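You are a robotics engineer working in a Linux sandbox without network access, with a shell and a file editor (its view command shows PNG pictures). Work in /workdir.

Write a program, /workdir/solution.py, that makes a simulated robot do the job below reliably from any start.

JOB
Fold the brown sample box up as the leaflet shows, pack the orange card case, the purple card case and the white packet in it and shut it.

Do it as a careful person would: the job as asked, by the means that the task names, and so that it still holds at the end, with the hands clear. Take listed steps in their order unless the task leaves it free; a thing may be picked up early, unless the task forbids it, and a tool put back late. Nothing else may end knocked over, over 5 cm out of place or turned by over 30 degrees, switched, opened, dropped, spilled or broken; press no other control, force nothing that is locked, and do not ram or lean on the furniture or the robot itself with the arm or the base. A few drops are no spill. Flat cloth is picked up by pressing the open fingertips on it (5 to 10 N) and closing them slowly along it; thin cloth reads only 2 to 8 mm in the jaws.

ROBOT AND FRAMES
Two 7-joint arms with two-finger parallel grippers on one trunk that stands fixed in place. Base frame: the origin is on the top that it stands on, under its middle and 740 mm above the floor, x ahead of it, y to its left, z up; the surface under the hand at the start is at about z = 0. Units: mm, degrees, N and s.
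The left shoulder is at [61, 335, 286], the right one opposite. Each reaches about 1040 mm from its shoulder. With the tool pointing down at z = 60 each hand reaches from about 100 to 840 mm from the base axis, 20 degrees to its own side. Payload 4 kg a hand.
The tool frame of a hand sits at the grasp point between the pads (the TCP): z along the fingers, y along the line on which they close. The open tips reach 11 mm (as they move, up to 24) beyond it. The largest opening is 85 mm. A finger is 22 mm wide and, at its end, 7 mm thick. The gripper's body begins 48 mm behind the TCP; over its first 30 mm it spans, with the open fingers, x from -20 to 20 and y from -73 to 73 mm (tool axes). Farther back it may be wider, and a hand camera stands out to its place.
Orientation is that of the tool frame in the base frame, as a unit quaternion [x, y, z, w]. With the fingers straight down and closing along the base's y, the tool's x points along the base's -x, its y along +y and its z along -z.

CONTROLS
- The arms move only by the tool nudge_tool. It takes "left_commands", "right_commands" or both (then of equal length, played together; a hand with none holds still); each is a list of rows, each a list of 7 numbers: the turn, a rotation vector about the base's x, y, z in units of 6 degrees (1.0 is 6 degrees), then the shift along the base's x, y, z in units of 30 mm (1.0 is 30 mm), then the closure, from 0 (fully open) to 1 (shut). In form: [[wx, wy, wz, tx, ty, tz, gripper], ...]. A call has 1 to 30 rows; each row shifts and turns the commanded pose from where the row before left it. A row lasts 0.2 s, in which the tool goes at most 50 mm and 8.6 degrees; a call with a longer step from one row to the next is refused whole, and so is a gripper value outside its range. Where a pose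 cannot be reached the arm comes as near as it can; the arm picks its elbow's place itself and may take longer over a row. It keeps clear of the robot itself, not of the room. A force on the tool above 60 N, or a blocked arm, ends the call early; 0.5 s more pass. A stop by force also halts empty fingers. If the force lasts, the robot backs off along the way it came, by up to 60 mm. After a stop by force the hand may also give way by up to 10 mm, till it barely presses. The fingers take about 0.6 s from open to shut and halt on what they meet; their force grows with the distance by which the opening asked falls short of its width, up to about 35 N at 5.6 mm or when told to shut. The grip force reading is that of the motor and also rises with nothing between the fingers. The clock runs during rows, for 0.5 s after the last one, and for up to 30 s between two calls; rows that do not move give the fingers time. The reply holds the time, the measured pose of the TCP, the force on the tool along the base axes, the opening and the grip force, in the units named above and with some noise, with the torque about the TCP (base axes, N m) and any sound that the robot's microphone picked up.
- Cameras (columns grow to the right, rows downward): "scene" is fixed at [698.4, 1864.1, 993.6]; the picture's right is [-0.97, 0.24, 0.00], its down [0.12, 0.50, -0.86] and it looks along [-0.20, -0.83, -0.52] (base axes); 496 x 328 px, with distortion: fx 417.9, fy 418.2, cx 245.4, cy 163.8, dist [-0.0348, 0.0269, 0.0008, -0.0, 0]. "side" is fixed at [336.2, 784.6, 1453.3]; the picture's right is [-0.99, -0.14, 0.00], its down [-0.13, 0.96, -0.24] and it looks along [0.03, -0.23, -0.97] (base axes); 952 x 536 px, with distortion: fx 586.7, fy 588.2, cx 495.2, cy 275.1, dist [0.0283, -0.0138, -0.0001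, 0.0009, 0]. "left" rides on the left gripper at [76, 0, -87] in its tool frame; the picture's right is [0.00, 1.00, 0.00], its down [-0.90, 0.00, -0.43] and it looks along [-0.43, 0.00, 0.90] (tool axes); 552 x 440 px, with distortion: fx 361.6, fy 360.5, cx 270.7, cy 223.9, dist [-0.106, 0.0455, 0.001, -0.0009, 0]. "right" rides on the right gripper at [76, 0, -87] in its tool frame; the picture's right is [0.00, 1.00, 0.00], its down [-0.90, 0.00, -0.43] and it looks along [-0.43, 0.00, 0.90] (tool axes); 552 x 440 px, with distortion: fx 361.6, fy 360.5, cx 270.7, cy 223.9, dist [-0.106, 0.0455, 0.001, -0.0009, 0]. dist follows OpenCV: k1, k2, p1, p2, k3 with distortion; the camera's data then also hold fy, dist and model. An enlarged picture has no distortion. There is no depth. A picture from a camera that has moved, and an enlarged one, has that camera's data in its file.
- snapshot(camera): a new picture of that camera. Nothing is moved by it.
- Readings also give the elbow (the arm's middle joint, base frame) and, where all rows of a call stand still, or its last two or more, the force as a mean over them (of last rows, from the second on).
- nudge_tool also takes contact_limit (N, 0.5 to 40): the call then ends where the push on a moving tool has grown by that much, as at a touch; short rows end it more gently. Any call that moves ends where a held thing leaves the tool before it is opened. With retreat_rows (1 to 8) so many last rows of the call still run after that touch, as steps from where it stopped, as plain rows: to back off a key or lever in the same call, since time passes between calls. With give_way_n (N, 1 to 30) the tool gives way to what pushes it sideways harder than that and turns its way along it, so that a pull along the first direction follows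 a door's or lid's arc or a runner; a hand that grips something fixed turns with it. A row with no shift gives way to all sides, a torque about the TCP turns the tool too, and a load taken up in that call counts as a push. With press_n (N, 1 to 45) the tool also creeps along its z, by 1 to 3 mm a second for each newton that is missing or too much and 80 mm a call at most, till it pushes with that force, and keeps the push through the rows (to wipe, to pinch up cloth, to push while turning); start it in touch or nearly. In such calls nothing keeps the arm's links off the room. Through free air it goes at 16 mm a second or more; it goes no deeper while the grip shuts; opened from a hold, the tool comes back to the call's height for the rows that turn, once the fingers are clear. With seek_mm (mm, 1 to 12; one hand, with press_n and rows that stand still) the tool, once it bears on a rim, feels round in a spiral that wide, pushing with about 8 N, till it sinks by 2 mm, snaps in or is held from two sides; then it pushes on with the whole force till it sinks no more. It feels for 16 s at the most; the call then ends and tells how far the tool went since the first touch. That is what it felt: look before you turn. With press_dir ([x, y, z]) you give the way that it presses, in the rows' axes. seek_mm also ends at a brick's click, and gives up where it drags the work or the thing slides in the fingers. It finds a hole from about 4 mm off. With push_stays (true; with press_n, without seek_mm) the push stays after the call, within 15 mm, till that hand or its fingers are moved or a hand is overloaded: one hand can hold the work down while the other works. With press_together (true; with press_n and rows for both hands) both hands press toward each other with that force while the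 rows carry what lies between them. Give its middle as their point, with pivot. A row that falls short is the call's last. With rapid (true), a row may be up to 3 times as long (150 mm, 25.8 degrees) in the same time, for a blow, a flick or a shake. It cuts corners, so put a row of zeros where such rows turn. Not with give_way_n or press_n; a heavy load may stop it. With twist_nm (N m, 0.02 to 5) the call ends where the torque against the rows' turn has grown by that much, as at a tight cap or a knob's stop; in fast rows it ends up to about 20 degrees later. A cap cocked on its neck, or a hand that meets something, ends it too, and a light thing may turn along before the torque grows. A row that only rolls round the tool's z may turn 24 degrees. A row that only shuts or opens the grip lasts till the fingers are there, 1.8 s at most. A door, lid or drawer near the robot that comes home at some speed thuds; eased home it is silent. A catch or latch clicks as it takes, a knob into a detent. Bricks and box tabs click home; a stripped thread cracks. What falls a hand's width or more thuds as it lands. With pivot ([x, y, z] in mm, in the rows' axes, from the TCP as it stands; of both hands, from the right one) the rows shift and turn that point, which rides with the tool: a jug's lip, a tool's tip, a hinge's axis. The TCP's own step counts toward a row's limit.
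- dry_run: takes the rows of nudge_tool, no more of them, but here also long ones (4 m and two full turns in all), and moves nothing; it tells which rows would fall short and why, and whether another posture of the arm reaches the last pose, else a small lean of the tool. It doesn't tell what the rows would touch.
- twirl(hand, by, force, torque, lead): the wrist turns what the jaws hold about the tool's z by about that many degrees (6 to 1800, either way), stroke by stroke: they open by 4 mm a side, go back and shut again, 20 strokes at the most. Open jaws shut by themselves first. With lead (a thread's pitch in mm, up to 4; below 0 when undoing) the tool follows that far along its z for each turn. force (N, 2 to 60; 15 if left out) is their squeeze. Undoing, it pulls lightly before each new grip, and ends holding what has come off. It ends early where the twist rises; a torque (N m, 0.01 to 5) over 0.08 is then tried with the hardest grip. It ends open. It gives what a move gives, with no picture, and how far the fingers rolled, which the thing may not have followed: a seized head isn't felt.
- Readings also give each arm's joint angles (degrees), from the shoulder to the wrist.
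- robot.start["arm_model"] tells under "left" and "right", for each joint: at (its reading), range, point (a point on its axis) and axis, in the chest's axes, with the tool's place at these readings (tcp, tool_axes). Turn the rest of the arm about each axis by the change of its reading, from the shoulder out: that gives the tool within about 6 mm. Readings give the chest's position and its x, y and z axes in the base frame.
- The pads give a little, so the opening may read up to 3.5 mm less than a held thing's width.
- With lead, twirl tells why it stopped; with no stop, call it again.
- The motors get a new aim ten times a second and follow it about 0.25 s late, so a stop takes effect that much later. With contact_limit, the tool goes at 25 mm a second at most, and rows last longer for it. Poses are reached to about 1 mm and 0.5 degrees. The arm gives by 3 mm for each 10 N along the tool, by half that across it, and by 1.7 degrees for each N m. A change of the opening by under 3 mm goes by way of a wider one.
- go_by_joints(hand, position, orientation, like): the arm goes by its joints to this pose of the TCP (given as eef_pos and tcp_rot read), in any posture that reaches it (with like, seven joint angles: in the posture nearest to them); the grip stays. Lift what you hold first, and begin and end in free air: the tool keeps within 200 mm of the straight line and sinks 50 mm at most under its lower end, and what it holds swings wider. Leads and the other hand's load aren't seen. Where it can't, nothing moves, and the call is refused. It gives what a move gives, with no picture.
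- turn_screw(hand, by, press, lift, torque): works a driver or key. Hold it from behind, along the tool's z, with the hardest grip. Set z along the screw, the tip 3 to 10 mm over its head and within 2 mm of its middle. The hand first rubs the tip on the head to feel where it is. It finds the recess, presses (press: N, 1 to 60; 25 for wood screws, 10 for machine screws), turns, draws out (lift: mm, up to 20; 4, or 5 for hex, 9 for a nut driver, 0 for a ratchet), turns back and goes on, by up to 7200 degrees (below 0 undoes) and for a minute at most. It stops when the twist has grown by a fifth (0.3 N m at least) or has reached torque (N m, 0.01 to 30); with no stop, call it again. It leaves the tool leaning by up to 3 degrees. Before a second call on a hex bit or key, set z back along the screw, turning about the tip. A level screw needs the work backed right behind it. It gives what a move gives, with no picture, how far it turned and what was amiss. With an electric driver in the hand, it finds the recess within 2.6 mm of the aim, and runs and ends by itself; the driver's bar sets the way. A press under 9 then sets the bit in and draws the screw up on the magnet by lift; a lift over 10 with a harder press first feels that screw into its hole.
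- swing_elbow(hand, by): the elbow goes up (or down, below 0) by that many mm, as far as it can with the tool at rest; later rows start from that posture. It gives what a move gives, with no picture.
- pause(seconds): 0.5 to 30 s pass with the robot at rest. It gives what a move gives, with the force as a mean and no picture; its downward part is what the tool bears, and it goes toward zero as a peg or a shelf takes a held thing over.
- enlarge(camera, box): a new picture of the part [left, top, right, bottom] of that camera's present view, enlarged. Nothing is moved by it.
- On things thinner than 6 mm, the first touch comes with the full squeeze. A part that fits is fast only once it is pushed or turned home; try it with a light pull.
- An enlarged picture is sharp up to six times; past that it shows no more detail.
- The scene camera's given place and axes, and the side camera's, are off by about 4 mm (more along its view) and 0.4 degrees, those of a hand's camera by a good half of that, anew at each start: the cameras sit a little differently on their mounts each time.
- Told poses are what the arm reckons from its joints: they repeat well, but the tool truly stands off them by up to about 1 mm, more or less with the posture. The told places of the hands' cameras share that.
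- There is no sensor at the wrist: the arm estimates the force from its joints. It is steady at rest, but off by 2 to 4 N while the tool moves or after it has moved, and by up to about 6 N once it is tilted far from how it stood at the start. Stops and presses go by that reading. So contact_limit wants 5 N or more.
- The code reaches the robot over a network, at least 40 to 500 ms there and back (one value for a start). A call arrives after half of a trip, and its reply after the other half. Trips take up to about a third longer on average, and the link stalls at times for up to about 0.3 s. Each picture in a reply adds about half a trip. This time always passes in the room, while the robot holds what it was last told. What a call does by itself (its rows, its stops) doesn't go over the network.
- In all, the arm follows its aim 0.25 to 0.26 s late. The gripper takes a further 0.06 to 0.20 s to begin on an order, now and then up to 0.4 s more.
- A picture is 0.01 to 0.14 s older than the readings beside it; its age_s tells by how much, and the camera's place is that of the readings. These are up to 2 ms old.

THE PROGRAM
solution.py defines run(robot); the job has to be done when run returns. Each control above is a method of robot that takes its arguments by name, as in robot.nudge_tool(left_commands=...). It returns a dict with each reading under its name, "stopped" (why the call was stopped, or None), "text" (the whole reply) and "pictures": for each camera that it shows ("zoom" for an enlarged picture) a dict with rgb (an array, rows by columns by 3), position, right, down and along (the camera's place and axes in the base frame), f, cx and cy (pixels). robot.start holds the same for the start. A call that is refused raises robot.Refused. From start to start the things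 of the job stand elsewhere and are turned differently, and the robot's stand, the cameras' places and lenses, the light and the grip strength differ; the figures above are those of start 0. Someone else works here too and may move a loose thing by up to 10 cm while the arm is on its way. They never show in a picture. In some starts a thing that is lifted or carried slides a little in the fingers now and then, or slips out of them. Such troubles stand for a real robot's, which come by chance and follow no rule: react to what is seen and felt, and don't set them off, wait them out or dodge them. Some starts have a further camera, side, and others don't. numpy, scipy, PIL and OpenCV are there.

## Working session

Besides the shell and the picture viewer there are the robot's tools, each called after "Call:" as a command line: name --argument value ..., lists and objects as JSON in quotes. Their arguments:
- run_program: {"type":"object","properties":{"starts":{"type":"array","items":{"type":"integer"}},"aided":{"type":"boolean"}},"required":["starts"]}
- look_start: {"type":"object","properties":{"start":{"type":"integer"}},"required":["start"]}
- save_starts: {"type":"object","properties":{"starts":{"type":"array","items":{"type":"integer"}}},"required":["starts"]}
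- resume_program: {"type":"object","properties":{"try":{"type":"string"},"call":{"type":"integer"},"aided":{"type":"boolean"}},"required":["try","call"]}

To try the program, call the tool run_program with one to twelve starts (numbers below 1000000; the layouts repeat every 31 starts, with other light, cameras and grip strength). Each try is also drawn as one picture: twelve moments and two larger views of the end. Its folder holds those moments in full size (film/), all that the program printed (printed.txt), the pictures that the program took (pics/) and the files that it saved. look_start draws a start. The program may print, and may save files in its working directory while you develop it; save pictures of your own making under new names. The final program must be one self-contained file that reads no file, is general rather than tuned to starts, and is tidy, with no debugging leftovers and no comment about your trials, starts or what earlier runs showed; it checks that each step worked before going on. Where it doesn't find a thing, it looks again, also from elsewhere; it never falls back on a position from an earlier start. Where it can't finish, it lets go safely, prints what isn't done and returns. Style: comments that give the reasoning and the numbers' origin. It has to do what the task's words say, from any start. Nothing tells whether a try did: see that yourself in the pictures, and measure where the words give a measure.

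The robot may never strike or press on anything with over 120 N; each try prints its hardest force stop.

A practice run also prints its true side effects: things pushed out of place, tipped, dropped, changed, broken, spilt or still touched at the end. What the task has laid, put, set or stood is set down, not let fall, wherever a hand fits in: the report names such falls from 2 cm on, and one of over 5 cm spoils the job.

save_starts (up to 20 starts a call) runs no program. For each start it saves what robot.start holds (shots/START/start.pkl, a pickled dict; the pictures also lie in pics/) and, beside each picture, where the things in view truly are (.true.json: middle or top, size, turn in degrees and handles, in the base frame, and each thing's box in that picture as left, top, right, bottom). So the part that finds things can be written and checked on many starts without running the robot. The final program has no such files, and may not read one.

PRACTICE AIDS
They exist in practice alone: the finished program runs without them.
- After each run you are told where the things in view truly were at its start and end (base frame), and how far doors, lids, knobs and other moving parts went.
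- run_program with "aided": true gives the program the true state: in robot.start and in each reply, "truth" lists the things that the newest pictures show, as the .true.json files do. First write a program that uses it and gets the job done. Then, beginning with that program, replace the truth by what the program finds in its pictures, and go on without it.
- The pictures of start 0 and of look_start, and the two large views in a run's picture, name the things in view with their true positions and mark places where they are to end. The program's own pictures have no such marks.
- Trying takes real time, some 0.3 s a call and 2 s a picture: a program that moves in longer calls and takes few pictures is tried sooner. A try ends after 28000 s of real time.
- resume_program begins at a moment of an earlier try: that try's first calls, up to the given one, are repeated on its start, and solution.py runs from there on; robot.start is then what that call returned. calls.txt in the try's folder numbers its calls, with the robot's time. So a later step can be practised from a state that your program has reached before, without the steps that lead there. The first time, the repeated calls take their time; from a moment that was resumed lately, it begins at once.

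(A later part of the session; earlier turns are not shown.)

```bash
cd /workdir && sed -n 2020,2498p solution.py
```

```text
            parked = Item(item.name, *spots[i, :2], item.yaw + swing + twist)
            if best_grip(hand, grips, [parked], room, FULL_GAP)[0] > 2 * ROOMY:
                carry = Carry(hand, item, parked, grips, room)
                if carry.score > 0:
                    yield carry


# ---------------------------------------------------------------- doing the folds

TRIES = 4                        # at any one step


def carried_along(item, before, after):
    """An item that lies in the box, once the box has moved."""
    return item.at(*after.point(before.local(item.origin))[:2], item.yaw + after.yaw - before.yaw)


def gripped(name, pose, grip):
    """Where an item is that a hand in this pose holds with this grip."""
    axes = pose.axes @ grip.axes.T
    x, y, z = pose.tcp - axes @ grip.tcp
    return Item(name, x, y, bearing(axes[:, 0]), z)


class Job:
    def __init__(self, robot):
        self.hands = Hands(robot)
        self.eyes = Eyes(self.hands)
        self.room = Room()
        self.box = Box(0, 0, 0)
        self.items = {name: Item(name, 0, 0, 0) for name in SIZES}
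        self.itinerary, self.step = None, 0
        self.held = None         # (hand, pose of touch) while a hand pins the box
        self.load = []           # the corners of what a hand carries

    def standing(self, folds=()):
        """The box with these folds, as the hold makes it stand."""
        box = self.box.folded(dict(folds))
        return box.pinned(box.local(self.held[1].tip)[1]) if self.held else box

    def cloud(self, without=None):
        """The card and the items as balls."""
        return np.vstack([as_balls(self.standing().cloud())] + [item.balls() for item in self.others(without)])

    def survey(self):
        """Finds the room and the things in the first pictures, or else from elsewhere."""
        views = [self.eyes.view(camera, picture) for camera, picture in self.eyes.whole.items()]
        missing = self.see(views, [ROOM, BOX, *SIZES], anywhere=True)
        self.limber()
        self.look_around(missing, [{}], HANDS)
        self.look()

    def look(self, *outcomes, carried=None):
        """Brings the box and the items up to date. `outcomes` are the folds that a stroke may have left.
        `carried` is a hand and the item in it. Returns the views."""
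        outcomes = outcomes or [{}]
        busy = [pair[0] for pair in (self.held, carried) if pair]
        self.load = [carried[1].corners(4)] if carried else []
        views = self.eyes.take(self.cloud()[:, :3])
        missing = self.see(views, [BOX, *self.items], outcomes)
        if missing:
            missing = self.see(self.eyes.take(), missing, outcomes, anywhere=True)
        self.look_around(missing, outcomes, [hand for hand in HANDS if hand not in busy])
        return views

    def see(self, views, names, outcomes=({},), anywhere=False):
        """Finds what is named in the views; returns the names of what is not found."""
        missing = []
        if ROOM in names:
            self.room, sure = find_room([view for view in views if view.camera not in HANDS])
            missing += [ROOM] * (not sure)
        views = [view.without(self.room.screens + self.load) for view in views]
        if BOX in names:
            box = self.eyes.find_box(views, [self.standing(folds) for folds in outcomes], outcomes[0], self.items.values(), anywhere and self.room)
            if box:
                self.shift_box(box.folded({"floor": 0.0}))
            missing += [BOX] * (not box)
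        for name in filter(SIZES.get, names):
            item = self.eyes.find_item(views, self.items[name], self.box, anywhere and self.room)
            if item:
                self.items[name] = Item(name, *item.origin[:2], item.yaw, CARD * self.box.bears(item.origin))
            missing += [name] * (not item)
        return missing

    def shift_box(self, box):
        """What is packed goes with the box."""
        for item in list(self.items.values()):
            if packed(item, self.box):
                self.items[item.name] = carried_along(item, self.box, box)
        self.box = box

    def look_around(self, missing, outcomes, hands):
        """Takes these hands' cameras high over the table till nothing is missing, which also
        clears the view of the fixed cameras. The hands then go back to where they were."""
        were = {}
        for inward, hand in itertools.product((-25, 20, -70, -115), hands):
            if not missing:
                break
            way = self.way_to(hand, Pose(*(part[0] for part in from_polar(hand, (380, SIDES[hand] * inward, 360, 0, 0, 0))), FULL_GAP))
            if way:
                were.setdefault(hand, self.hands.aim[hand])
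                self.hands.traverse(hand, way, self.room)
                missing = self.see(self.eyes.take(), missing, outcomes, anywhere=True)
        if missing:
            raise Trouble("not found: " + ", ".join(missing))
        for hand, pose in were.items():
            self.travel(hand, pose)

    def limber(self):
        """Shuts the jaws and rolls each wrist toward the middle of its range, on the spot."""
        for hand in HANDS:
            now = to_polar(hand, self.hands.aim[hand])
            rolled = np.array([*now[:3], np.clip(now[3], -60, 60), *now[4:]])
            self.hands.follow(hand, [Pose(*pose) for pose in zip(*from_polar(hand, np.linspace(now, rolled, 16)))])

    def way_to(self, hand, goal, then=(), other=None, load=None):
        """A route to the goal, or None. The other arm must also be clear of the poses that follow `then`."""
        other = self.hands.shape(OTHER[hand]) if other is None else other
        shapes = shape_of(hand, [goal, *then])[0]
        if gaps(shapes, other).min() < LEAST_APART or self.room.gaps(shapes[:1])[0] < -10:
            return None
        return route(hand, self.hands.aim[hand], goal, self.room, self.cloud(), other, load)

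    def travel(self, hand, goal, then=(), load=None):
        """Takes a hand to the goal, after the other one has made way if need be."""
        for _ in range(TRIES):
            way = self.way_to(hand, goal, then, load=load)
            if way is None and self.make_way(OTHER[hand], goal, then, load):
                way = self.way_to(hand, goal, then, load=load)
            if way is None:
                # Where the arms cross, this hand may itself be what keeps the other one from leaving.
                if load is None and self.make_way(hand):
                    continue
                break
            stop = self.hands.traverse(hand, way, self.room)
            if not stop or load is not None and "left the tool" in stop:
                return
            # The robot wants more room between its arms than was reckoned.
            self.make_way(OTHER[hand])
            self.hands.call("swing_elbow", hand=hand, by=250)
        raise Trouble(f"no clear way for the {hand} hand")

    def make_way(self, hand, goal=None, then=(), load=None):
        """Takes this hand to the nearest place from which the other one can get to its goal or,
        without a goal, far away from the other arm. Returns whether it could."""
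        if self.held and self.held[0] == hand:
            self.let_go()
        mover, now = OTHER[hand], to_polar(hand, self.hands.aim[hand])
        places = np.array([(radius, SIDES[hand] * inward, height, roll, 0, 0) for radius in (260, 330, 430, 530) for inward in range(-120, 76, 15)
                           for height in (150, 280, 400) for roll in (-60, 0, 60)], float)
        tcp, axes = from_polar(hand, places)
        balls, slack = arm_shape(hand, tcp, axes)
        apart = gaps(balls, np.vstack([self.hands.shape(mover), *(shape_of(mover, [goal, *then])[0] if goal else ())]))
        free = np.min([slack, self.room.gaps(balls), apart + 15, gaps(balls[:, :GRIPPER], self.cloud())], axis=0) > 25
        cost = polar_rows(now, places) - np.minimum(apart, 200) / 30 - np.minimum(apart, 65 if goal else 250) / 4
        nearest = sorted(np.flatnonzero(free), key=lambda i: cost[i])
        for i in nearest[:8] + nearest[8::len(nearest) // 12 + 1]:
            if not goal or self.way_to(mover, goal, then, balls[i], load):
                way = self.way_to(hand, Pose(tcp[i], axes[i], self.hands.aim[hand].gap))
                if way and not self.hands.traverse(hand, way, self.room):
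                    return True
        return False

    def above(self, touch):
        """Where a hand waits before it pins the box. A lid that stands off the table comes down on an arc."""
        if self.box.local(touch.tip)[1] > HALF_Y and self.box.folds["back wall"] > 6:
            return touch.shifted(self.box.axes @ (0, -12, HOVER + 10))
        return touch.lifted_to(HOVER)

    def holds(self, hand, touch):
        """Whether this hand pins the box about there already."""
        return bool(self.held and self.held[0] == hand and np.linalg.norm(self.held[1].tcp - touch.tcp) < 8
                    and np.linalg.norm(turn_vector(self.held[1].axes @ touch.axes.T)) < 12)

    def pin(self, hand, touch, push):
        """Presses the box to the table with the shut fingers, and sets the force right by its reading."""
        hands = self.hands
        if self.holds(hand, touch):
            touch = self.held[1]
            stop = hands.go(hand, touch.pushing(push), 5)
        else:
            self.held = hand, touch
            stop = hands.follow(hand, linked([(hands.aim[hand], 0), (self.above(touch), 25), (touch.shifted(6 * Z), 25),
                                              (touch.pushing(push * Z / 2), 6), (touch.pushing(push), 6)])[1:])
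        excess = hands.force(hand) + push
        if not stop and np.linalg.norm(excess) > 6:
            stop = hands.go(hand, touch.pushing(push + np.clip(0.8 * excess, -12, 12)), 5)
        if stop:
            self.let_go()

    def let_go(self):
        if self.held:
            hand, touch = self.held
            self.held = None
            self.hands.follow(hand, linked([(self.hands.aim[hand], 0), (touch.shifted(4 * Z), 6), (self.above(touch), 25)])[1:])

    def prepare(self, step):
        """Gets both hands ready for the stroke that a step makes of the folds: one pins the box, the other
        waits at the start of its path. The box is looked at just before it is pinned, since it may
        have been moved meanwhile, and again once it is fast. A panel that had caught may have come free by then."""
        for _ in range(2 * TRIES):
            stroke = step(self.box.folds)
            self.settle(stroke)
            planned, plan = self.box, stroke.share(self.box, self.room, self.held)
            if plan.worker is None:
                raise Trouble(f"no room to fold the {stroke.name}")
            holder, touch = OTHER[plan.worker], plan.hold.placed(planned)
            keys = [pose.placed(planned) for pose in key_poses(plan.legs[0])]
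            hands = shape_of(plan.worker, keys + [touch])[0][:, :GRIPPER]
            blocking = [item for item in self.loose() if gaps(hands, item.balls()).min() < 12 or in_the_way(item, [planned], 6)]
            if blocking:
                if not self.clear_away(blocking[0].name, [planned]):
                    raise Trouble(f"the {blocking[0].name} could not be set aside")
                continue
            if not self.holds(holder, touch):
                self.let_go()
                self.travel(holder, self.above(touch), [touch])
            self.travel(plan.worker, keys[0])
            if not self.held:
                if np.linalg.norm(self.hands.aim[holder].tcp - self.above(touch).tcp) > 5:
                    self.travel(holder, self.above(touch), [touch])
                self.look()
                if moved(planned, self.box) > 15:
                    continue
                touch = plan.hold.placed(self.box)
            self.pin(holder, touch, self.box.axes @ stroke.push)
            self.look()
            if self.held and moved(planned, self.box) < 25 and all(abs(self.box.folds[name] - stroke.folds[name]) < 15 for name in stroke.leaves):
                return stroke, plan
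        raise Trouble(f"the box would not stay put for the {stroke.name}")

    def perform(self, step, higher=0.0):
        """Does a step's stroke, as far as it will go, and returns it."""
        stroke, plan = self.prepare(step)
        box = Frame(*self.box.origin[:2], self.box.yaw, higher)
        for hand, leg in zip(itertools.cycle((plan.worker, OTHER[plan.worker])), plan.legs):
            if hand != plan.worker:
                self.held = None
            if self.hands.follow(hand, [pose.placed(box) for pose in leg]):
                self.back_off(hand)
                break
        return stroke

    def back_off(self, hand):
        """After a stop: the hand goes up along its fingers, and the hold, which a stop ends, is given up."""
        pose = self.hands.aim[hand]
        free = pose.shifted(-15 * pose.axes[:, 2]).opened(pose.gap)
        self.hands.follow(hand, linked([(pose, 0), (free, 5), (free.shifted(25 * Z).lifted_to(HOVER + 25), 15)])[1:])
        if self.held:
            self.hands.resume(self.held[0])
            self.let_go()

    def fold_up(self):
        """The leaflet's steps up to the open box. The side with more room goes first."""
        if not self.step:
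            side, _ = first_move(self.box, self.room, [step(self.box.folds) for step in STEPS[:2]])
            giver = min(HANDS, key=lambda hand: sum(np.linalg.norm(item.origin - SHOULDER[hand]) ** 2 for item in self.items.values()))
            self.itinerary = Itinerary(self.room, [STEPS[side], STEPS[1 - side], *STEPS[2:]], giver)
        for step in self.itinerary.steps[self.step:]:
            # The card is 3 mm thick and the hand's height is known to 1 mm, so further tries vary it.
            # Folds are seen to a few degrees only, so each asks a little less than the one before.
            for tries, higher in enumerate((0.0, -1.0, 1.0, 0.0, 3.0)):
                stroke = self.perform(step, higher)
                unchanged = {name: stroke.folds[name] for name in stroke.leaves}
                if not stroke.clicks:
                    self.look(stroke.leaves, unchanged)
                elif self.hands.clicks < stroke.clicks:
                    self.look(unchanged, stroke.leaves)
                else:                    # tabs that are home tell more than a picture
                    self.box = self.box.folded(stroke.leaves)
                    self.look()
                if stroke.done(self.box.folds, self.hands.clicks, 1.5 * tries):
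                    break
            else:
                raise Trouble(f"the {stroke.name} would not fold")
            self.step += 1

    def loose(self):
        """The items that are not in the box."""
        return [item for item in self.items.values() if not packed(item, self.box)]

    def approach(self, plan):
        """Takes the open hand over the item; returns False where this carry has no way."""
        if not plan.has_way(self.hands.aim[plan.hand], self.room, self.cloud(plan.item.name)):
            return False
        try:
            self.travel(plan.hand, plan.wide(plan.item).lifted_to(HOVER), [plan.grip.placed(item) for item in (plan.item, plan.target)])
        except Trouble:
            return False
        return True

    def carry(self, carries):
        """One try at the first of these carries that has a way. Returns it, or None if none has."""
        self.let_go()
        plan = next(filter(self.approach, itertools.islice(carries, 12)), None)
        if plan is None:
            return None
        hands, hand, grip, name, box = self.hands, plan.hand, plan.grip, plan.item.name, self.box
        self.look()
        if moved(plan.item, self.items[name], 50) > 20:
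            return plan
        item = self.items[name]
        wide = plan.wide(item)
        stop = hands.follow(hand, linked([(hands.aim[hand], 0), (wide.lifted_to(35), 25), (wide, 9), (wide, 9)])[1:])
        stop = stop or hands.follow(hand, [wide.opened(0)] * 4)
        try:
            if not stop and abs(hands.measured(hand).gap - grip.gap) < 6:
                self.bring(plan, self.items.pop(name), box)
        finally:
            free = hands.aim[hand].opened(min(FULL_GAP, grip.gap + (9 if plan.boxed else 16)))
            hands.follow(hand, [free] * 3)
            hands.go(hand, free.lifted_to(HOVER + 20), 20)
        self.look()
        return plan

    def bring(self, plan, item, box):
        """Takes the gripped item to its target, which goes with the box if it lies in it. Whatever
        happens on the way, the item is lowered till it stands."""
        hands, hand, grip, target = self.hands, plan.hand, plan.grip, plan.target
        try:
            hands.go(hand, plan.over(item), 10)
            if self.gripping(hand, grip):
                self.travel(hand, plan.over(target), [grip.placed(target)], plan.load())
            if self.gripping(hand, grip):
                # The item may have slid in the fingers; the grip is taken as it is seen to be.
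                pose = hands.measured(hand)
                seen = gripped(item.name, pose, grip)
                seen = self.eyes.check_item(self.look(carried=(hand, seen)), seen)
                grip = Pose(seen.local(pose.tcp), seen.axes.T @ pose.axes, grip.gap)
                target = carried_along(target, box, self.box) if plan.boxed else target
                give = grip.placed(target).opened(0)
                hands.follow(hand, linked([(hands.aim[hand], 0), (give.lifted_to(hands.aim[hand].tip[2]), 20),
                                           (give.shifted(8 * Z), 12), (give, 3)])[1:])
        finally:
            below = hands.measured(hand)
            if self.gripping(hand, grip) and below.tcp[2] > grip.tcp[2] + CARD + 5:
                hands.go(hand, hands.aim[hand].shifted((grip.tcp[2] - below.tcp[2]) * Z), 5, contact_limit=8)
            left = gripped(item.name, below, grip)
            self.items[item.name] = target.at(*left.origin[:2], left.yaw)

    def gripping(self, hand, grip):
        return abs(self.hands.measured(hand).gap - grip.gap) < 8

    def others(self, name):
        return [item for item in self.items.values() if item.name != name]

    def clear_away(self, name, boxes, later=(), suits=None):
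        """Sets an item down clear of the box in all these places. Returns whether it could."""
        for _ in range(2 * TRIES):
            plan = self.carry(filter(suits, parking_carries(self.items[name], self.room, boxes, later, self.others(name))))
            if plan is None:
                break
            if np.linalg.norm(self.items[name].origin - plan.target.origin) < 25:
                return True
        return False

    def pack(self):
        """Where no hand reaches both an item and the box, the item is passed on by way of the table."""
        def carries(item):
            return packing_carries(item, self.box, self.others(item.name), self.room)

        packing = Packing(self.box.folds, self.itinerary.agenda[-1].giver)
        for _ in range(4 * TRIES):
            if not self.loose():
                self.items = {}          # they go with the box now
                return
            self.settle(packing)
            item = min(self.loose(), key=lambda item: list(SIZES).index(item.name))
            if not (self.carry(carries(item)) or self.clear_away(
                    item.name, [self.box], suits=lambda plan: any(onward.score > ENOUGH for onward in carries(plan.target)))):
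                break
        raise Trouble(f"the {item.name} could not be packed")

    def shut(self):
        for _ in range(TRIES):
            self.perform(closing_duet)
            views = [view.without(self.room.screens) for view in self.look(SHUT, *AJAR)]
            # Flap and wings cannot be seen in the shut box; outside, they would stick out and keep the lid up.
            if overhang(self.box.folded(SHUT), views) < 6:
                self.box = self.box.folded(SHUT)
                return
            if self.box.folds["lid"] > 70:
                self.reopen()
            self.withdraw(WALL + LID + FLAP)         # the lid may lean on a hand
            self.look(*AJAR[::-1])
        raise Trouble("the lid would not stay shut")

    def reopen(self):
        ways = [reopening_way(camera) for camera in CLOSING_CAMERAS]
        choices = [(rating(*reach[:2]), hand, number) for hand in HANDS for number, reach in Paths(ways).reach(hand, self.box, self.room, 0).items()]
        if choices:
            _, hand, number = max(choices)
            way = [pose.placed(self.box) for pose in ways[number]]
            self.travel(hand, way[0], key_poses(way))
            if self.hands.follow(hand, way):
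                self.back_off(hand)

    def settle(self, stroke):
        """Slides the box to a better place, if the stroke lacks room here. Items make way for it,
        if possible for all its later moves too; where one cannot, the box goes elsewhere."""
        fixed = []
        for _ in range(2 * TRIES):
            if not wall_grips(self.box):
                slides = [slide for slide in first_move(self.box, self.room, [stroke], fixed)[1:] if slide]
            elif stroke.share(self.box, self.room, least=ENOUGH, enough=ENOUGH).score > ENOUGH and well_placed(self.box, self.room, -10):
                return
            else:
                self.itinerary.agenda[self.step] = stroke        # as the folds really stand
                slides = self.itinerary.slides(self.box, self.step, fixed)
            if not slides or moved(self.box, slides[0].target) < 3:
                return
            blocking = [item for item in self.loose() if slides[0].sweeps(item)]
            if blocking and not self.clear_away(blocking[0].name, slides[0].places, sum((slide.places for slide in slides[1:]), [])):
                fixed.append(blocking[0])
            if not blocking:
                self.slide(slides[0])

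    def slide(self, slide):
        planned, target, hand, grip = self.box, slide.target, slide.hand, slide.grip
        self.let_go()
        pinching = bool(wall_grips(planned))

        def ready(box):
            """The jaws open round the side, which may lean outward; or the fingertips just over the floor."""
            pose = grip.placed(box)
            return pose.opened(56).shifted(8 * np.sign(grip.tcp[0]) * box.axes[:, 0]) if pinching else pose.shifted(5 * Z)

        self.travel(hand, ready(planned).lifted_to(HOVER), [grip.placed(place) for place in slide.places])
        self.look()
        if moved(planned, self.box) > 20 or any(in_the_way(item, slide.places, 0) for item in self.loose()):
            return
        count = math.ceil(max(np.linalg.norm(target.origin - planned.origin) / 14, abs(wrap(target.yaw - planned.yaw)) / 3))
        start = self.box
        way = [grip.placed(place) for place in sliding(start, target if pinching else target.at(*target.origin[:2], start.yaw), slide.bow, count)]
        if not pinching:
            way = [b.pushing(12 * (0.42 * unit(b.tcp - a.tcp) - Z)) for a, b in zip(way[:1] + way, way)]
        hands = self.hands
        stop = hands.follow(hand, linked([(hands.aim[hand], 0), (ready(start), 20), (way[0], 2)])[1:] + [way[0]] * 2)
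        stop = stop or hands.follow(hand, way + way[-1:])
        turned = hands.aim[hand].axes @ grip.axes.T
        self.shift_box(start.at(*(hands.aim[hand].tcp - turned @ grip.tcp)[:2], bearing(turned[:, 0])))
        hands.go(hand, ready(self.box), 2)
        hands.go(hand, ready(self.box).lifted_to(HOVER), 20)
        self.look()

    def persevere(self, stage):
        """Where a stage gets stuck, it has a second go after the arms have parted and all is seen anew."""
        try:
            stage()
        except Trouble as trouble:
            print(f"Starting afresh, since {trouble}.")
            self.withdraw()
            for hand in HANDS * 2:
                self.make_way(hand)
            self.look()
            stage()

    def withdraw(self, height=HOVER + 60):
        """Lets go of everything and lifts the hands clear."""
        self.let_go()
        for hand in HANDS:
            way = self.way_to(hand, self.hands.aim[hand].lifted_to(height))
            if way:
                self.hands.traverse(hand, way, self.room)


def run(robot):
    job = Job(robot)
    stages = {"folding the box": job.fold_up, "packing it": job.pack, "shutting it": job.shut}
    try:
        job.survey()
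        for name, stage in list(stages.items()):
            job.persevere(stage)
            del stages[name]
        print("The box is folded, packed and shut.")
    except (Trouble, robot.Refused) as trouble:
        print(f"Not done: {', '.join(stages)}. Reason: {trouble}")
    finally:
        job.withdraw()
```

```bash
cd /workdir && sed -n 470,2020p solution.py | grep -n -E '#|"""' | cut -c1-210 | head -330
```

```text
24:        """This pose of the box's frame in the base frame."""
29:    """Poses that lead straight from a to b (b included), one for each row of 0.2 s."""
31:    length = np.linalg.norm(b.tcp - a.tcp) + 0.6 * np.linalg.norm(b.push - a.push)      # an arm gives by about 0.6 mm per N
42:    """Distance and bearing from the shoulder, height, camera's side and lean. Straight lines
43:    in these terms go round the arm's base and never roll the wrist through its limit."""
59:    """How many rows straight lines in polar terms take."""
70:    """Corners of a way from a to b, or None: random branches grow from both ends till they meet."""
93:    """Poses that lead to the goal clear of the room, of the `other` arm's balls and of those in
94:    `cloud`, or None. `load` are the balls of a held thing in the tool's frame."""
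106:    # A hand that stands close to something must be able to leave, and to arrive.
122:    """Sends rows to the robot and keeps track of the commanded poses."""
128:        self.lead = dict.fromkeys(HANDS, NO_PUSH)       # how far beyond its aim a pushing hand is sent
140:        """The arm's balls as it stands."""
152:        """Goes through the poses, a row for each, more where they lie far apart.
153:        Returns None, or the reason why the hand stopped or fell short."""
175:        """After a stop the robot takes the measured pose as the commanded one."""
182:        """Follows a route through free air. Routes are planned with the elbow at its highest, so it
183:        is swung back up wherever it would drift far, or toward the room or the other arm."""
201:            # At rest in free air the reading is the truth; later rows are steps from it.
206:# ---------------------------------------------------------------- pictures
213:    """Warmth, green and light. Logarithms turn the lighting and a camera's colour cast into offsets."""
219:    """The blue table's colour in a picture, which gives the camera's offsets."""
226:    """A picture with its camera, the colours in it, and the part that is hidden."""
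239:        # Relative to the table, warmth is 0.48 on white, 0.75 on the floor and 1.0 on the card, more
240:        # in its own shade. Orange is warmer still or else less green; purple lacks green.
250:        # Red less blue mixes linearly where an edge is blurred, so that it puts the card's edge right.
254:        """Puts the camera where it is thought to be: shifted (mm) and turned (degrees) along its own axes."""
259:        """Marks what lies behind the hull of these points."""
264:        """This view with more hidden."""
282:        """The camera's own gripper: pads, links and knuckles, as measured in its pictures."""
295:        square = np.minimum(x * x + y * y, 1.5)     # the lens model holds inside the picture only
302:        """An image's values at these pixels."""
304:        padded = np.resize(flat, (len(flat) // 1000 + 1, 1000, 2))      # remap wants a modest 2-d array
310:        """A picture that is 1 on this thing's colour and on print within it, 0 on what is hidden or white like the arms, else -1."""
311:        width = 2 * round(6 * self.focus[0] * max(-self.axes[2, 2], 0.3) / self.position[2]) + 1       # 12 mm on the table
316:# ---------------------------------------------------------------- finding the room
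323:    """The stretch of a sequence with the largest sum."""
330:    """The rectangle that holds the most blue and the least floor and wall. Returns its edges as
331:    rows of outward normal and offset, the two long ones first, or None."""
336:        # Card, paper and the robot may hide the table; they speak neither for nor against it.
360:    """The leaflet is a white, printed board that leans back. Its frame: origin at the middle of
361:    its lower edge, y to the back. Returns the frame and how well it fits (0 to 1)."""
386:    # It stands toward the back of the table and is read from the front, whichever edge that is.
405:    """The table with the wall behind it and the leaflet on it, and whether all of that is sure."""
416:# ---------------------------------------------------------------- matching a thing's edges to the pictures
419:    """The build of a thing as flat slabs of one thickness, with points all along their rims."""
435:        # A rim is a cut unless a neighbour goes on from it across a crease.
439:        """Whether each slab covers these points of its plane."""
443:FLUTE = 6.4                      # mm from flute to flute on a cut
449:    """The points of a thing's rim that a view should show: outlines against the room, and, against other
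451:    its edge with each of the thing's numbers, and `camera_levers` with each of the camera's errors."""
467:        half = build.thickness / 2 * np.abs(dot(across, faces))         # of the rim's width as it is seen
468:        grain = distance / view.focus[0]                                # mm per pixel
471:            """For each slab, how far behind the points it is met a little to their side; inf where it is not."""
483:        # A cut is half as brown as a face, so its edge is found near its middle; the shares are measured.
484:        # An item's side that lies in deep shade has lost its colour, which then ends at the top's rim.
490:        # Where the rims of several slabs coincide, they share the one edge that is there.
498:        """The view with these edges hidden."""
505:        """For each point, how far out the picture has its edge (nan if not within `reach`), and whether that can be told."""
514:            """At each place of the profiles, the mean from so many steps before it to so many after it."""
534:    """For each slab of a thing, how many points of its rim the views could show (`asked`) and how many they bear
535:    out (`matched`). `slack` is how far off each of the thing's numbers may be."""
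546:        # Of the right edges about 9 in 10 are found, and of wrong ones 1 in 5.
552:    """The three likeliest places of a thing by its colour, near where it was or else all over the room's table.
553:    The views are laid over each other on level planes at the thing's heights, and the thing is tried on these."""
557:        # An item's top has the colour, and what lies round it has not.
585:    """What is known of how the cameras sit off their told places: six errors each, and their covariance."""
590:        # The task's figures: 4 mm (more along the view) and 0.4 degrees, and a good half of that on the hands.
602:        """Between two looks the errors are let drift a little, since told poses are not quite true either."""
606:        """Fits a thing, whose numbers are known to within `spread`, and the cameras to the edges in the
607:        views, in rounds of ever shorter reach. Returns the thing, its new spread and the cameras."""
625:                # Neighbours along an edge share their errors, so five of them count as one.
634:# ---------------------------------------------------------------- keeping track of the things
638:FEW_POINTS = 12                  # of an item's rim; fewer tell nothing
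647:    """Takes pictures and finds the box, its folds and the items in them."""
654:        self.unsure = np.zeros(len(CREASES))        # how far each fold may be off, in degrees
665:        """A view from each camera. Those that stand fixed are enlarged round the points, if there are any."""
684:        """The box with one crease at the angle that the edges of all that hangs on it speak for most. The other
685:        panels' edges are spoken for. A crease that is not freshly folded moves only to where it is plainly seen."""
696:        """The box as the views show it, or None. The first of the `guesses` is the likeliest; the creases
697:        named in `folded` may be at any angle, and the others only creep. With `room`, it may lie anywhere."""
705:        # First its place, by the panels that have not moved; someone may have pushed it by 100 mm.
713:        # Then the folds: the fresh ones, and those that the pictures deny, since a finger may
714:        # have brushed them. The other guesses are tried if the first one is not borne out.
734:        """An item as the views show it: as it was if they do not show its place, and None if it is not to be found."""
736:            """The panels whose plane lies between the camera and the item may hide it."""
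753:        """A carried item as it is seen, or as it should be if the views do not tell."""
759:    """How many points of the box's outline have more card a few mm beyond them."""
768:# ---------------------------------------------------------------- sharing a fold between the hands
770:HOVER = 75.0                     # height of the fingertips before and after a stroke
771:AMPLE = 35.0                     # more clearance than this counts for nothing
775:    """A clearance, less a cost for leaning and rolling the tool that counts where room is ample."""
780:    """A few poses that stand for a path when its clearance is reckoned."""
791:    """The key poses of several paths in the box's frame, as arrays."""
802:        """For the paths on which this hand keeps that much freedom: {number: (freedom, awkwardness, the arm's balls)}"""
804:        # Fingers that come down beside the table would catch on its edge.
818:    """One ball of each group that nearly coincides."""
824:    """The shut fingers touching a level face at this point."""
833:    """Which hand works, where the other one presses, and the paths that they take in turn."""
840:    """One fold, in the box's frame. `ways` are the paths that the working hand may take, `holds` the
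843:    none over `most`. `clicks` is the number of tabs that must have been heard to go home."""
853:        # How clear each hold is of the card and of the working hand does not depend on the box's place.
866:        """The roomiest way to do it that scores above `least`, or the first one that scores `enough`.
867:        `held` is (hand, pose) of a hold that may be kept."""
881:                # A hold that stays keeps the box where it was measured.
888:                # The likeliest holds first, then a sample of the rest.
902:    """A fold in which the hands take turns. `leading` and `answering` are the choices for each,
903:    as lists of paths; an answer begins with the pose that pins the box, clear of the `stage`."""
939:# ---------------------------------------------------------------- the folding strokes (box frame)
942:    """The shut fingers, touching this point with the rim that looks along `facing`."""
948:    """A path through (pose, mm per row) pairs."""
956:    """Raises a panel that lies flat. No finger gets under it, so one corner of the fingertips
959:    which it cannot slip off. `torque` (N mm) is what the crease takes, `handed` is 1 or -1."""
973:        # The edge stands high enough for the flank to meet it at once.
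979:    # The fingers bear lightly on the table till the push has built up, or they would ride over the edge.
980:    # So they would with more than about 13 N on the corner; the full push comes after the handover.
995:    """Presses a standing panel on inward to `end` degrees and lets it come back, so many times."""
1007:    """Upright tools that meet an edge with a flat face of the fingers, for either way of rolling."""
1018:    """The holding hand's push. The table grips with 0.42 of it; leaning on the box with a quarter
1019:    of it, against the other hand's push to come, makes that 0.67."""
1024:    """A crease springs back to about 0.63 * (furthest angle - 20 degrees), and a little less far with
1027:    so from there the side is pushed back from within."""
1040:    """The fingers sweep round the ear's crease, which leans with the side. A back ear is pressed nearly flat,
1041:    so that it comes to rest square: one that overhangs the back wall's crease jams that wall."""
1071:    """A point of the inner wall's outer face, `radius` from its crease, and the outward normal there."""
1077:    """Pushes the upright panel on. The sides stop the front wall near 98 degrees, so the wall
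1078:    top's crease yields. Going further would jam the panel on the ears; the hand leaves instead."""
1088:    """Front wall, wall top and inner wall go up as one panel, by the edge between the tabs."""
1098:    """The fingertips' end face carries the inner wall's edge over, with the front wall kept near
1101:    clicks the tabs into their slots. `roll` is the sum of the wall top's and the inner wall's folds."""
1113:    if wall > 75:                        # rolled in already, but not home
1123:        # A roll that has sprung back stands like a hook, with its edge short of the ears. The rim
1124:        # of the fingers meets the sloping panel near its crease and drags it in over them.
1129:    # Places of the fingertips (y, z), forces (y, z) and lean as the panel gives way.
1133:    # The tabs scrape hard over the floor. So the panel is pushed at its very edge and borne upward till the
1134:    # tabs are over their slots. They are drawn down into these before the push ends, or it would spring back.
1146:    """The hold lies in line with the outward push, so that the box cannot turn about it."""
1153:    """Lifting the long lid would bend the wrong crease. So the back wall is pinned instead and the
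1154:    tray tipped up by a side: that breaks the wall's crease and leaves the lid's end off the table."""
1171:    """Pressed nearly flat on the lid, a wing comes to rest upright, as it must to pass inside the side."""
1179:    """The box has no catch: the flap's spring against the inner wall is what keeps the lid down.
1180:    So it is bent no further than tucking it in takes, and comes to rest near 50 degrees."""
1187:    """The fingers pushing the lid on: with their flank on its end, or on the flap if that is met
1188:    first, while it leans back over them; then with their rim on its outer face."""
1198:    """The lid's angle at which the flap is taken in hand; it is lower already on a second try."""
1203:    """One hand's part in shutting the box: it raises the back wall, brings the lid over, and then
1207:    still bent from an earlier try; that one is pushed beside its crease, as soon as the hand fits in there."""
1217:    beside = touch.shifted(28 * Y)          # beyond the flap, which overhangs the lid's end
1230:    """The other hand's part: it pins the front wall's outer edge, leaning out from under the flap, and
1231:    stays till the lid is so low that the box cannot shoot away. Then it tucks the flap in and presses the lid flush."""
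1233:        """Pushed on its face, a flap that is little bent slips away and the lid goes down instead.
1234:        So the fingers' end first pushes on its edge, nearly in line with the lid."""
1242:    tuck = 105                              # the flap's edge clears the inner wall from 97 degrees on, and it lags by 8
1260:# Neither hand turns its knuckles toward the flap, which would catch in them.
1270:    """The leaning fingers rise close before the front wall. A flap that has come down outside
1271:    it rides up on their flank, till the wings are free of the sides and the lid springs open."""
1279:# The leaflet's steps up to the packing.
1285:# How else the shutting may end: the flap outside the front wall or on top of it, or the lid sprung open.
1289:# ---------------------------------------------------------------- where to put things
1291:ROOMY = 12.0                     # a stroke with this score leaves enough margin for the arms' sway
1292:ENOUGH = 7.0                     # with this score it is still done where the box lies
1298:    """Tools that close along a frame's x and lean in the plane of their pads."""
1303:    """Of grips (pose in a thing's frame, awkwardness), the roomiest for a thing that takes all
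1304:    these frames in turn. Returns its score and the grip."""
1318:    """The pads on a standing side, low enough to hold it and with the knuckles above it."""
1326:    """The shut fingertips on the floor. They grip the card better than the table does (0.6 against
1327:    0.42), so that the flat blank follows them, though it does not turn with them."""
1333:    """The pads low on an item's sides (`across` 0) or ends (1), off their middle by these shares of their length."""
1340:    """An item's possible places in the box, and its grips. The cases lie left and right, with room
1341:    for the knuckles toward the sides. The packet goes between them, so it is held by its ends."""
1352:    """Whether an item lies on the floor of the folded box, clear of where the wings and the flap come down."""
1358:    """Stands for the packing and the shutting among the strokes, since the packed box is not slid.
1359:    The `giver` is the hand on whose side the items lie."""
1374:    """The box's places on its way to the target, turning by the difference of their yaws;
1375:    its middle swings aside by the vector `bow`."""
1386:    """A hand, its grip on the box, and the way by which it takes the box to a target. `hand` is None
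1387:    where there is no way clear of the room and of the `fixed` items."""
1394:        # Flat card that lies under one of the robot's feet has to come out from there.
1412:    """How far points are from under the card, with the box in any of these places."""
1424:    """Whether the floor and the lid lie on the table and the card is clear of all that stands there."""
1429:    """Which of the sides' strokes to begin with, and the drag to the nearest place where it has room (None: here).
1430:    That side is then the handle by which the box can be slid and turned."""
1445:    """Finds the places to which the box is slid so that each step has room."""
1464:        """The slide to the nearest place where the most steps from `first` on can be done in a row,
1465:        and their number. If no such place is in reach, a slide toward one."""
1473:            # The furthest step is asked first: it is the one that other places failed at.
1488:        """The slides from here to the end of the job, as far as they can be foreseen."""
1501:    """A hand, its grip on an item, and where it is to take the item."""
1509:        """The held item as balls in the tool's frame."""
1516:        """An item is carried low, so that it would not fall far; it crosses walls with 12 mm to spare."""
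1520:        """Whether the hand can get to the item and on to the target, with the other arm out of the way."""
1527:    """The ways to put an item in the box, the roomiest first."""
1534:    """The ways to set an item down clear of the box in all the places `boxes`: first those that are also
1535:    clear of the `later` ones, and near. Behind the arms' columns it would be hard to get back."""
1540:    # Close by a column or a wall, an item is taken by one end and with the hand leaning far over.
```

Call:
run_program --starts '[311,312,314,316,317,319,320,322,329,330,335,339]' --aided false

```text
start 311: the program ran to its end; ended at 807 s after 551 calls; force stops 0; side effects: none; picture: runs/102_start311/film.png
truly, at the start (base frame, mm): brown sample box middle [267.0, 384.0, 2.0], turned -139.0 degrees; orange card case middle [437.0, 592.0, 9.0], turned -5.0 degrees; brown sample box inside top [268.0, 382.0, 3.0], turned -139.0 degrees; purple card case middle [682.0, 416.0, 9.0], turned 92.0 degrees; white packet middle [540.0, 437.0, 10.0], turned 100.0 degrees; leaflet middle [518.0, 50.0, 133.0], turned -133.0 degrees; brown sample box left side middle [375.0, 479.0, 2.0], turned to 0.0 degrees (shut 90.0, open 0.0); brown sample box left back ear middle [436.0, 408.0, 2.0], turned to 0.0 degrees (shut 90.0, open 0.0); brown sample box left front ear middle [311.0, 551.0, 2.0], turned to -0.0 degrees (shut 90.0, open 0.0); brown sample box right lid wing middle [289.0, 155.0, 2.0], turned to 0.0 degrees (shut 90.0, open 0.0); brown sample box left lid wing middle [490.0, 332.0, 2.0], turned to 0.0 degrees (shut 90.0, open 0.0); brown sample box lid flap middle [444.0, 183.0, 2.0], turned to 0.0 degrees (shut 90.0, open 0.0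); brown sample box back wall middle [329.0, 313.0, 2.0], turned to -0.0 degrees (shut 90.0, open 0.0); brown sample box front wall middle [204.0, 454.0, 2.0], turned to -0.0 degrees (shut 90.0, open 0.0); brown sample box wall top middle [187.0, 474.0, 2.0], turned to -0.0 degrees (shut 90.0, open 0.0); brown sample box inner wall middle [170.0, 493.0, 2.0], turned to -0.0 degrees (shut 90.0, open 0.0)
truly, at the end (base frame, mm): brown sample box middle [339.0, 346.0, 2.0], turned 143.0 degrees; orange card case middle [389.0, 305.0, 12.0], turned -38.0 degrees; brown sample box inside top [338.0, 344.0, 3.0], turned 143.0 degrees; purple card case middle [289.0, 381.0, 12.0], turned -37.0 degrees; white packet middle [335.0, 341.0, 13.0], turned 142.0 degrees; brown sample box wall top middle [381.0, 400.0, 47.0], turned to 87.3 degrees (shut 90.0, open 0.0); brown sample box lid flap middle [376.0, 394.0, 28.0], turned to 85.1 degrees (shut 90.0, open 0.0); brown sample box inner wall middle [379.0, 398.0, 25.0], turned to 93.2 degrees (shut 90.0, open 0.0); brown sample box lid middle [335.0, 340.0, 46.0], turned to 92.9 degrees (shut 90.0, open 0.0); brown sample box front wall middle [383.0, 403.0, 24.0], turned to 89.4 degrees (shut 90.0, open 0.0); brown sample box back wall middle [295.0, 288.0, 24.0], turned to 87.1 degrees (shut 90.0, open 0.0); brown sample box left front ear middle [455.0, 344.0, 24.0], turned to 89.6 degrees (shut 90.0, open 0.0); brown sample box right front ear middle [307.0, 456.0, 24.0], turned to 89.6 degrees (shut 90.0, open 0.0); brown sample box left back ear middle [374.0, 233.0, 24.0], turned to 89.4 degrees (shut 90.0, open 0.0); brown sample box right back ear middle [221.0, 349.0, 24.0], turned to 89.4 degrees (shut 90.0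, open 0.0); brown sample box left lid wing middle [430.0, 271.0, 29.0], turned to 87.7 degrees (shut 90.0, open 0.0)
truly, parts that move: brown sample box left side turns from 90 (shut) to 0 (open) degrees: 0 at the start, 0 to 146.9 on the way, 90 at the end; brown sample box left back ear turns from 90 (shut) to 0 (open) degrees: 0 at the start, -34.3 to 171.6 on the way, 89.4 at the end; brown sample box left front ear turns from 90 (shut) to 0 (open) degrees: -0 at the start, -34.2 to 144.1 on the way, 89.6 at the end; brown sample box right lid wing turns from 90 (shut) to 0 (open) degrees: 0 at the start, 0 to 87.8 on the way, 87.7 at the end; brown sample box left lid wing turns from 90 (shut) to 0 (open) degrees: 0 at the start, 0 to 88.2 on the way, 87.7 at the end; brown sample box lid flap turns from 90 (shut) to 0 (open) degrees: 0 at the start, 0 to 100.5 on the way, 85.1 at the end; brown sample box back wall turns from 90 (shut) to 0 (open) degrees: -0 at the start, -0.3 to 90.6 on the way, 87.1 at the end; brown sample box front wall turns from 90 (shut) to 0 (open) degrees: -0 at the start, -0 to 90.6 on the way, 89.4 at the end
The box is folded, packed and shut.

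start 312: the program ran to its end; ended at 678 s after 517 calls; force stops 0; side effects: none; picture: runs/102_start312/film.png
truly, at the start (base frame, mm): brown sample box middle [281.0, 407.0, 2.0], turned -165.0 degrees; orange card case middle [512.0, 578.0, 9.0], turned -66.0 degrees; brown sample box inside top [281.0, 405.0, 3.0], turned -165.0 degrees; purple card case middle [733.0, 329.0, 9.0], turned -19.0 degrees; white packet middle [643.0, 465.0, 10.0], turned -26.0 degrees; leaflet middle [395.0, -54.0, 133.0], turned -139.0 degrees; brown sample box lid flap middle [349.0, 147.0, 2.0], turned to 0.0 degrees (shut 90.0, open 0.0); brown sample box left front ear middle [395.0, 537.0, 2.0], turned to -0.0 degrees (shut 90.0, open 0.0); brown sample box left side middle [420.0, 443.0, 2.0], turned to 0.0 degrees (shut 90.0, open 0.0); brown sample box lid middle [327.0, 229.0, 2.0], turned to -0.0 degrees (shut 90.0, open 0.0); brown sample box right lid wing middle [198.0, 192.0, 2.0], turned to 0.0 degrees (shut 90.0, open 0.0); brown sample box left lid wing middle [458.0, 261.0, 2.0], turned to 0.0 degrees (shut 90.0, open 0.0); brown sample box wall top middle [250.0, 523.0, 2.0], turned to -0.0 degrees (shut 90.0, open 0.0); brown sample box front wall middle [257.0, 498.0, 2.0], turned to -0.0 degrees (shut 90.0, open 0.0); brown sample box inner wall middle [244.0, 547.0, 2.0], turned to -0.0 degrees (shut 90.0, open 0.0); brown sample box left back ear middle [444.0, 352.0, 2.0], turned to 0.0 degrees (shut 90.0, open 0.0)
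truly, at the end (base frame, mm): brown sample box middle [337.0, 337.0, 2.0], turned -56.0 degrees; orange card case middle [302.0, 389.0, 12.0], turned -56.0 degrees; brown sample box inside top [338.0, 338.0, 3.0], turned -56.0 degrees; purple card case middle [375.0, 286.0, 12.0], turned 125.0 degrees; white packet middle [342.0, 342.0, 13.0], turned 124.0 degrees; brown sample box wall top middle [280.0, 299.0, 47.0], turned to 86.8 degrees (shut 90.0, open 0.0); brown sample box lid flap middle [287.0, 303.0, 27.0], turned to 86.1 degrees (shut 90.0, open 0.0); brown sample box inner wall middle [283.0, 301.0, 25.0], turned to 92.5 degrees (shut 90.0, open 0.0); brown sample box front wall middle [278.0, 297.0, 24.0], turned to 89.4 degrees (shut 90.0, open 0.0); brown sample box lid middle [343.0, 341.0, 46.0], turned to 93.2 degrees (shut 90.0, open 0.0); brown sample box back wall middle [397.0, 378.0, 24.0], turned to 87.2 degrees (shut 90.0, open 0.0); brown sample box left front ear middle [228.0, 375.0, 24.0], turned to 89.6 degrees (shut 90.0, open 0.0); brown sample box right front ear middle [333.0, 222.0, 24.0], turned to 89.6 degrees (shut 90.0, open 0.0); brown sample box left back ear middle [339.0, 455.0, 24.0], turned to 89.4 degrees (shut 90.0, open 0.0); brown sample box right back ear middle [448.0, 297.0, 24.0], turned to 89.4 degrees (shut 90.0, open 0.0); brown sample box left lid wing middle [274.0, 437.0, 29.0], turned to 87.7 degrees (shut 90.0, open 0.0)
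truly, parts that move: brown sample box lid flap turns from 90 (shut) to 0 (open) degrees: 0 at the start, 0 to 97.1 on the way, 86.1 at the end; brown sample box left front ear turns from 90 (shut) to 0 (open) degrees: -0 at the start, -34.3 to 144 on the way, 89.6 at the end; brown sample box left side turns from 90 (shut) to 0 (open) degrees: 0 at the start, 0 to 147.1 on the way, 90 at the end; brown sample box lid turns from 90 (shut) to 0 (open) degrees: -0 at the start, -0.4 to 93.2 on the way, 93.2 at the end; brown sample box right lid wing turns from 90 (shut) to 0 (open) degrees: 0 at the start, 0 to 88 on the way, 87.7 at the end; brown sample box left lid wing turns from 90 (shut) to 0 (open) degrees: 0 at the start, 0 to 88.1 on the way, 87.7 at the end; brown sample box wall top turns from 90 (shut) to 0 (open) degrees: -0 at the start, -0 to 87 on the way, 86.8 at the end; brown sample box front wall turns from 90 (shut) to 0 (open) degrees: -0 at the start, -0 to 90.6 on the way, 89.4 at the end
The box is folded, packed and shut.

start 314: the program ran to its end; ended at 727 s after 433 calls; force stops 0; side effects: none; picture: runs/102_start314/film.png
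truly, at the start (base frame, mm): brown sample box middle [247.0, 5.0, 2.0], turned 116.0 degrees; orange card case middle [389.0, -265.0, 9.0], turned 143.0 degrees; brown sample box inside top [246.0, 4.0, 3.0], turned 116.0 degrees; purple card case middle [433.0, -403.0, 9.0], turned -20.0 degrees; white packet middle [264.0, -452.0, 10.0], turned -124.0 degrees; brown sample box left front ear middle [398.0, -81.0, 2.0], turned to -0.0 degrees (shut 90.0, open 0.0); brown sample box inner wall middle [378.0, 69.0, 2.0], turned to -0.0 degrees (shut 90.0, open 0.0); brown sample box wall top middle [355.0, 58.0, 2.0], turned to -0.0 degrees (shut 90.0, open 0.0); brown sample box left side middle [311.0, -124.0, 2.0], turned to 0.0 degrees (shut 90.0, open 0.0); brown sample box front wall middle [332.0, 47.0, 2.0], turned to -0.0 degrees (shut 90.0, open 0.0); brown sample box left back ear middle [227.0, -166.0, 2.0], turned to 0.0 degrees (shut 90.0, open 0.0)
truly, at the end (base frame, mm): brown sample box middle [472.0, -281.0, 2.0], turned 31.0 degrees; orange card case middle [526.0, -246.0, 12.0], turned 31.0 degrees; brown sample box inside top [471.0, -279.0, 3.0], turned 31.0 degrees; purple card case middle [417.0, -311.0, 12.0], turned -149.0 degrees; white packet middle [469.0, -276.0, 13.0], turned -149.0 degrees; brown sample box wall top middle [508.0, -339.0, 47.0], turned to 88.7 degrees (shut 90.0, open 0.0); brown sample box lid flap middle [504.0, -333.0, 28.0], turned to 85.0 degrees (shut 90.0, open 0.0); brown sample box inner wall middle [506.0, -337.0, 25.0], turned to 91.8 degrees (shut 90.0, open 0.0); brown sample box front wall middle [509.0, -342.0, 24.0], turned to 89.4 degrees (shut 90.0, open 0.0); brown sample box lid middle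 [468.0, -275.0, 46.0], turned to 93.0 degrees (shut 90.0, open 0.0); brown sample box back wall middle [435.0, -219.0, 24.0], turned to 87.1 degrees (shut 90.0, open 0.0); brown sample box right front ear middle [587.0, -291.0, 24.0], turned to 89.6 degrees (shut 90.0, open 0.0); brown sample box left front ear middle [428.0, -388.0, 24.0], turned to 89.6 degrees (shut 90.0, open 0.0); brown sample box right back ear middle [519.0, -173.0, 24.0], turned to 89.4 degrees (shut 90.0, open 0.0); brown sample box left back ear middle [354.0, -272.0, 24.0], turned to 89.3 degrees (shut 90.0, open 0.0); brown sample box right lid wing middle [571.0, -216.0, 29.0], turned to 87.7 degrees (shut 90.0, open 0.0)
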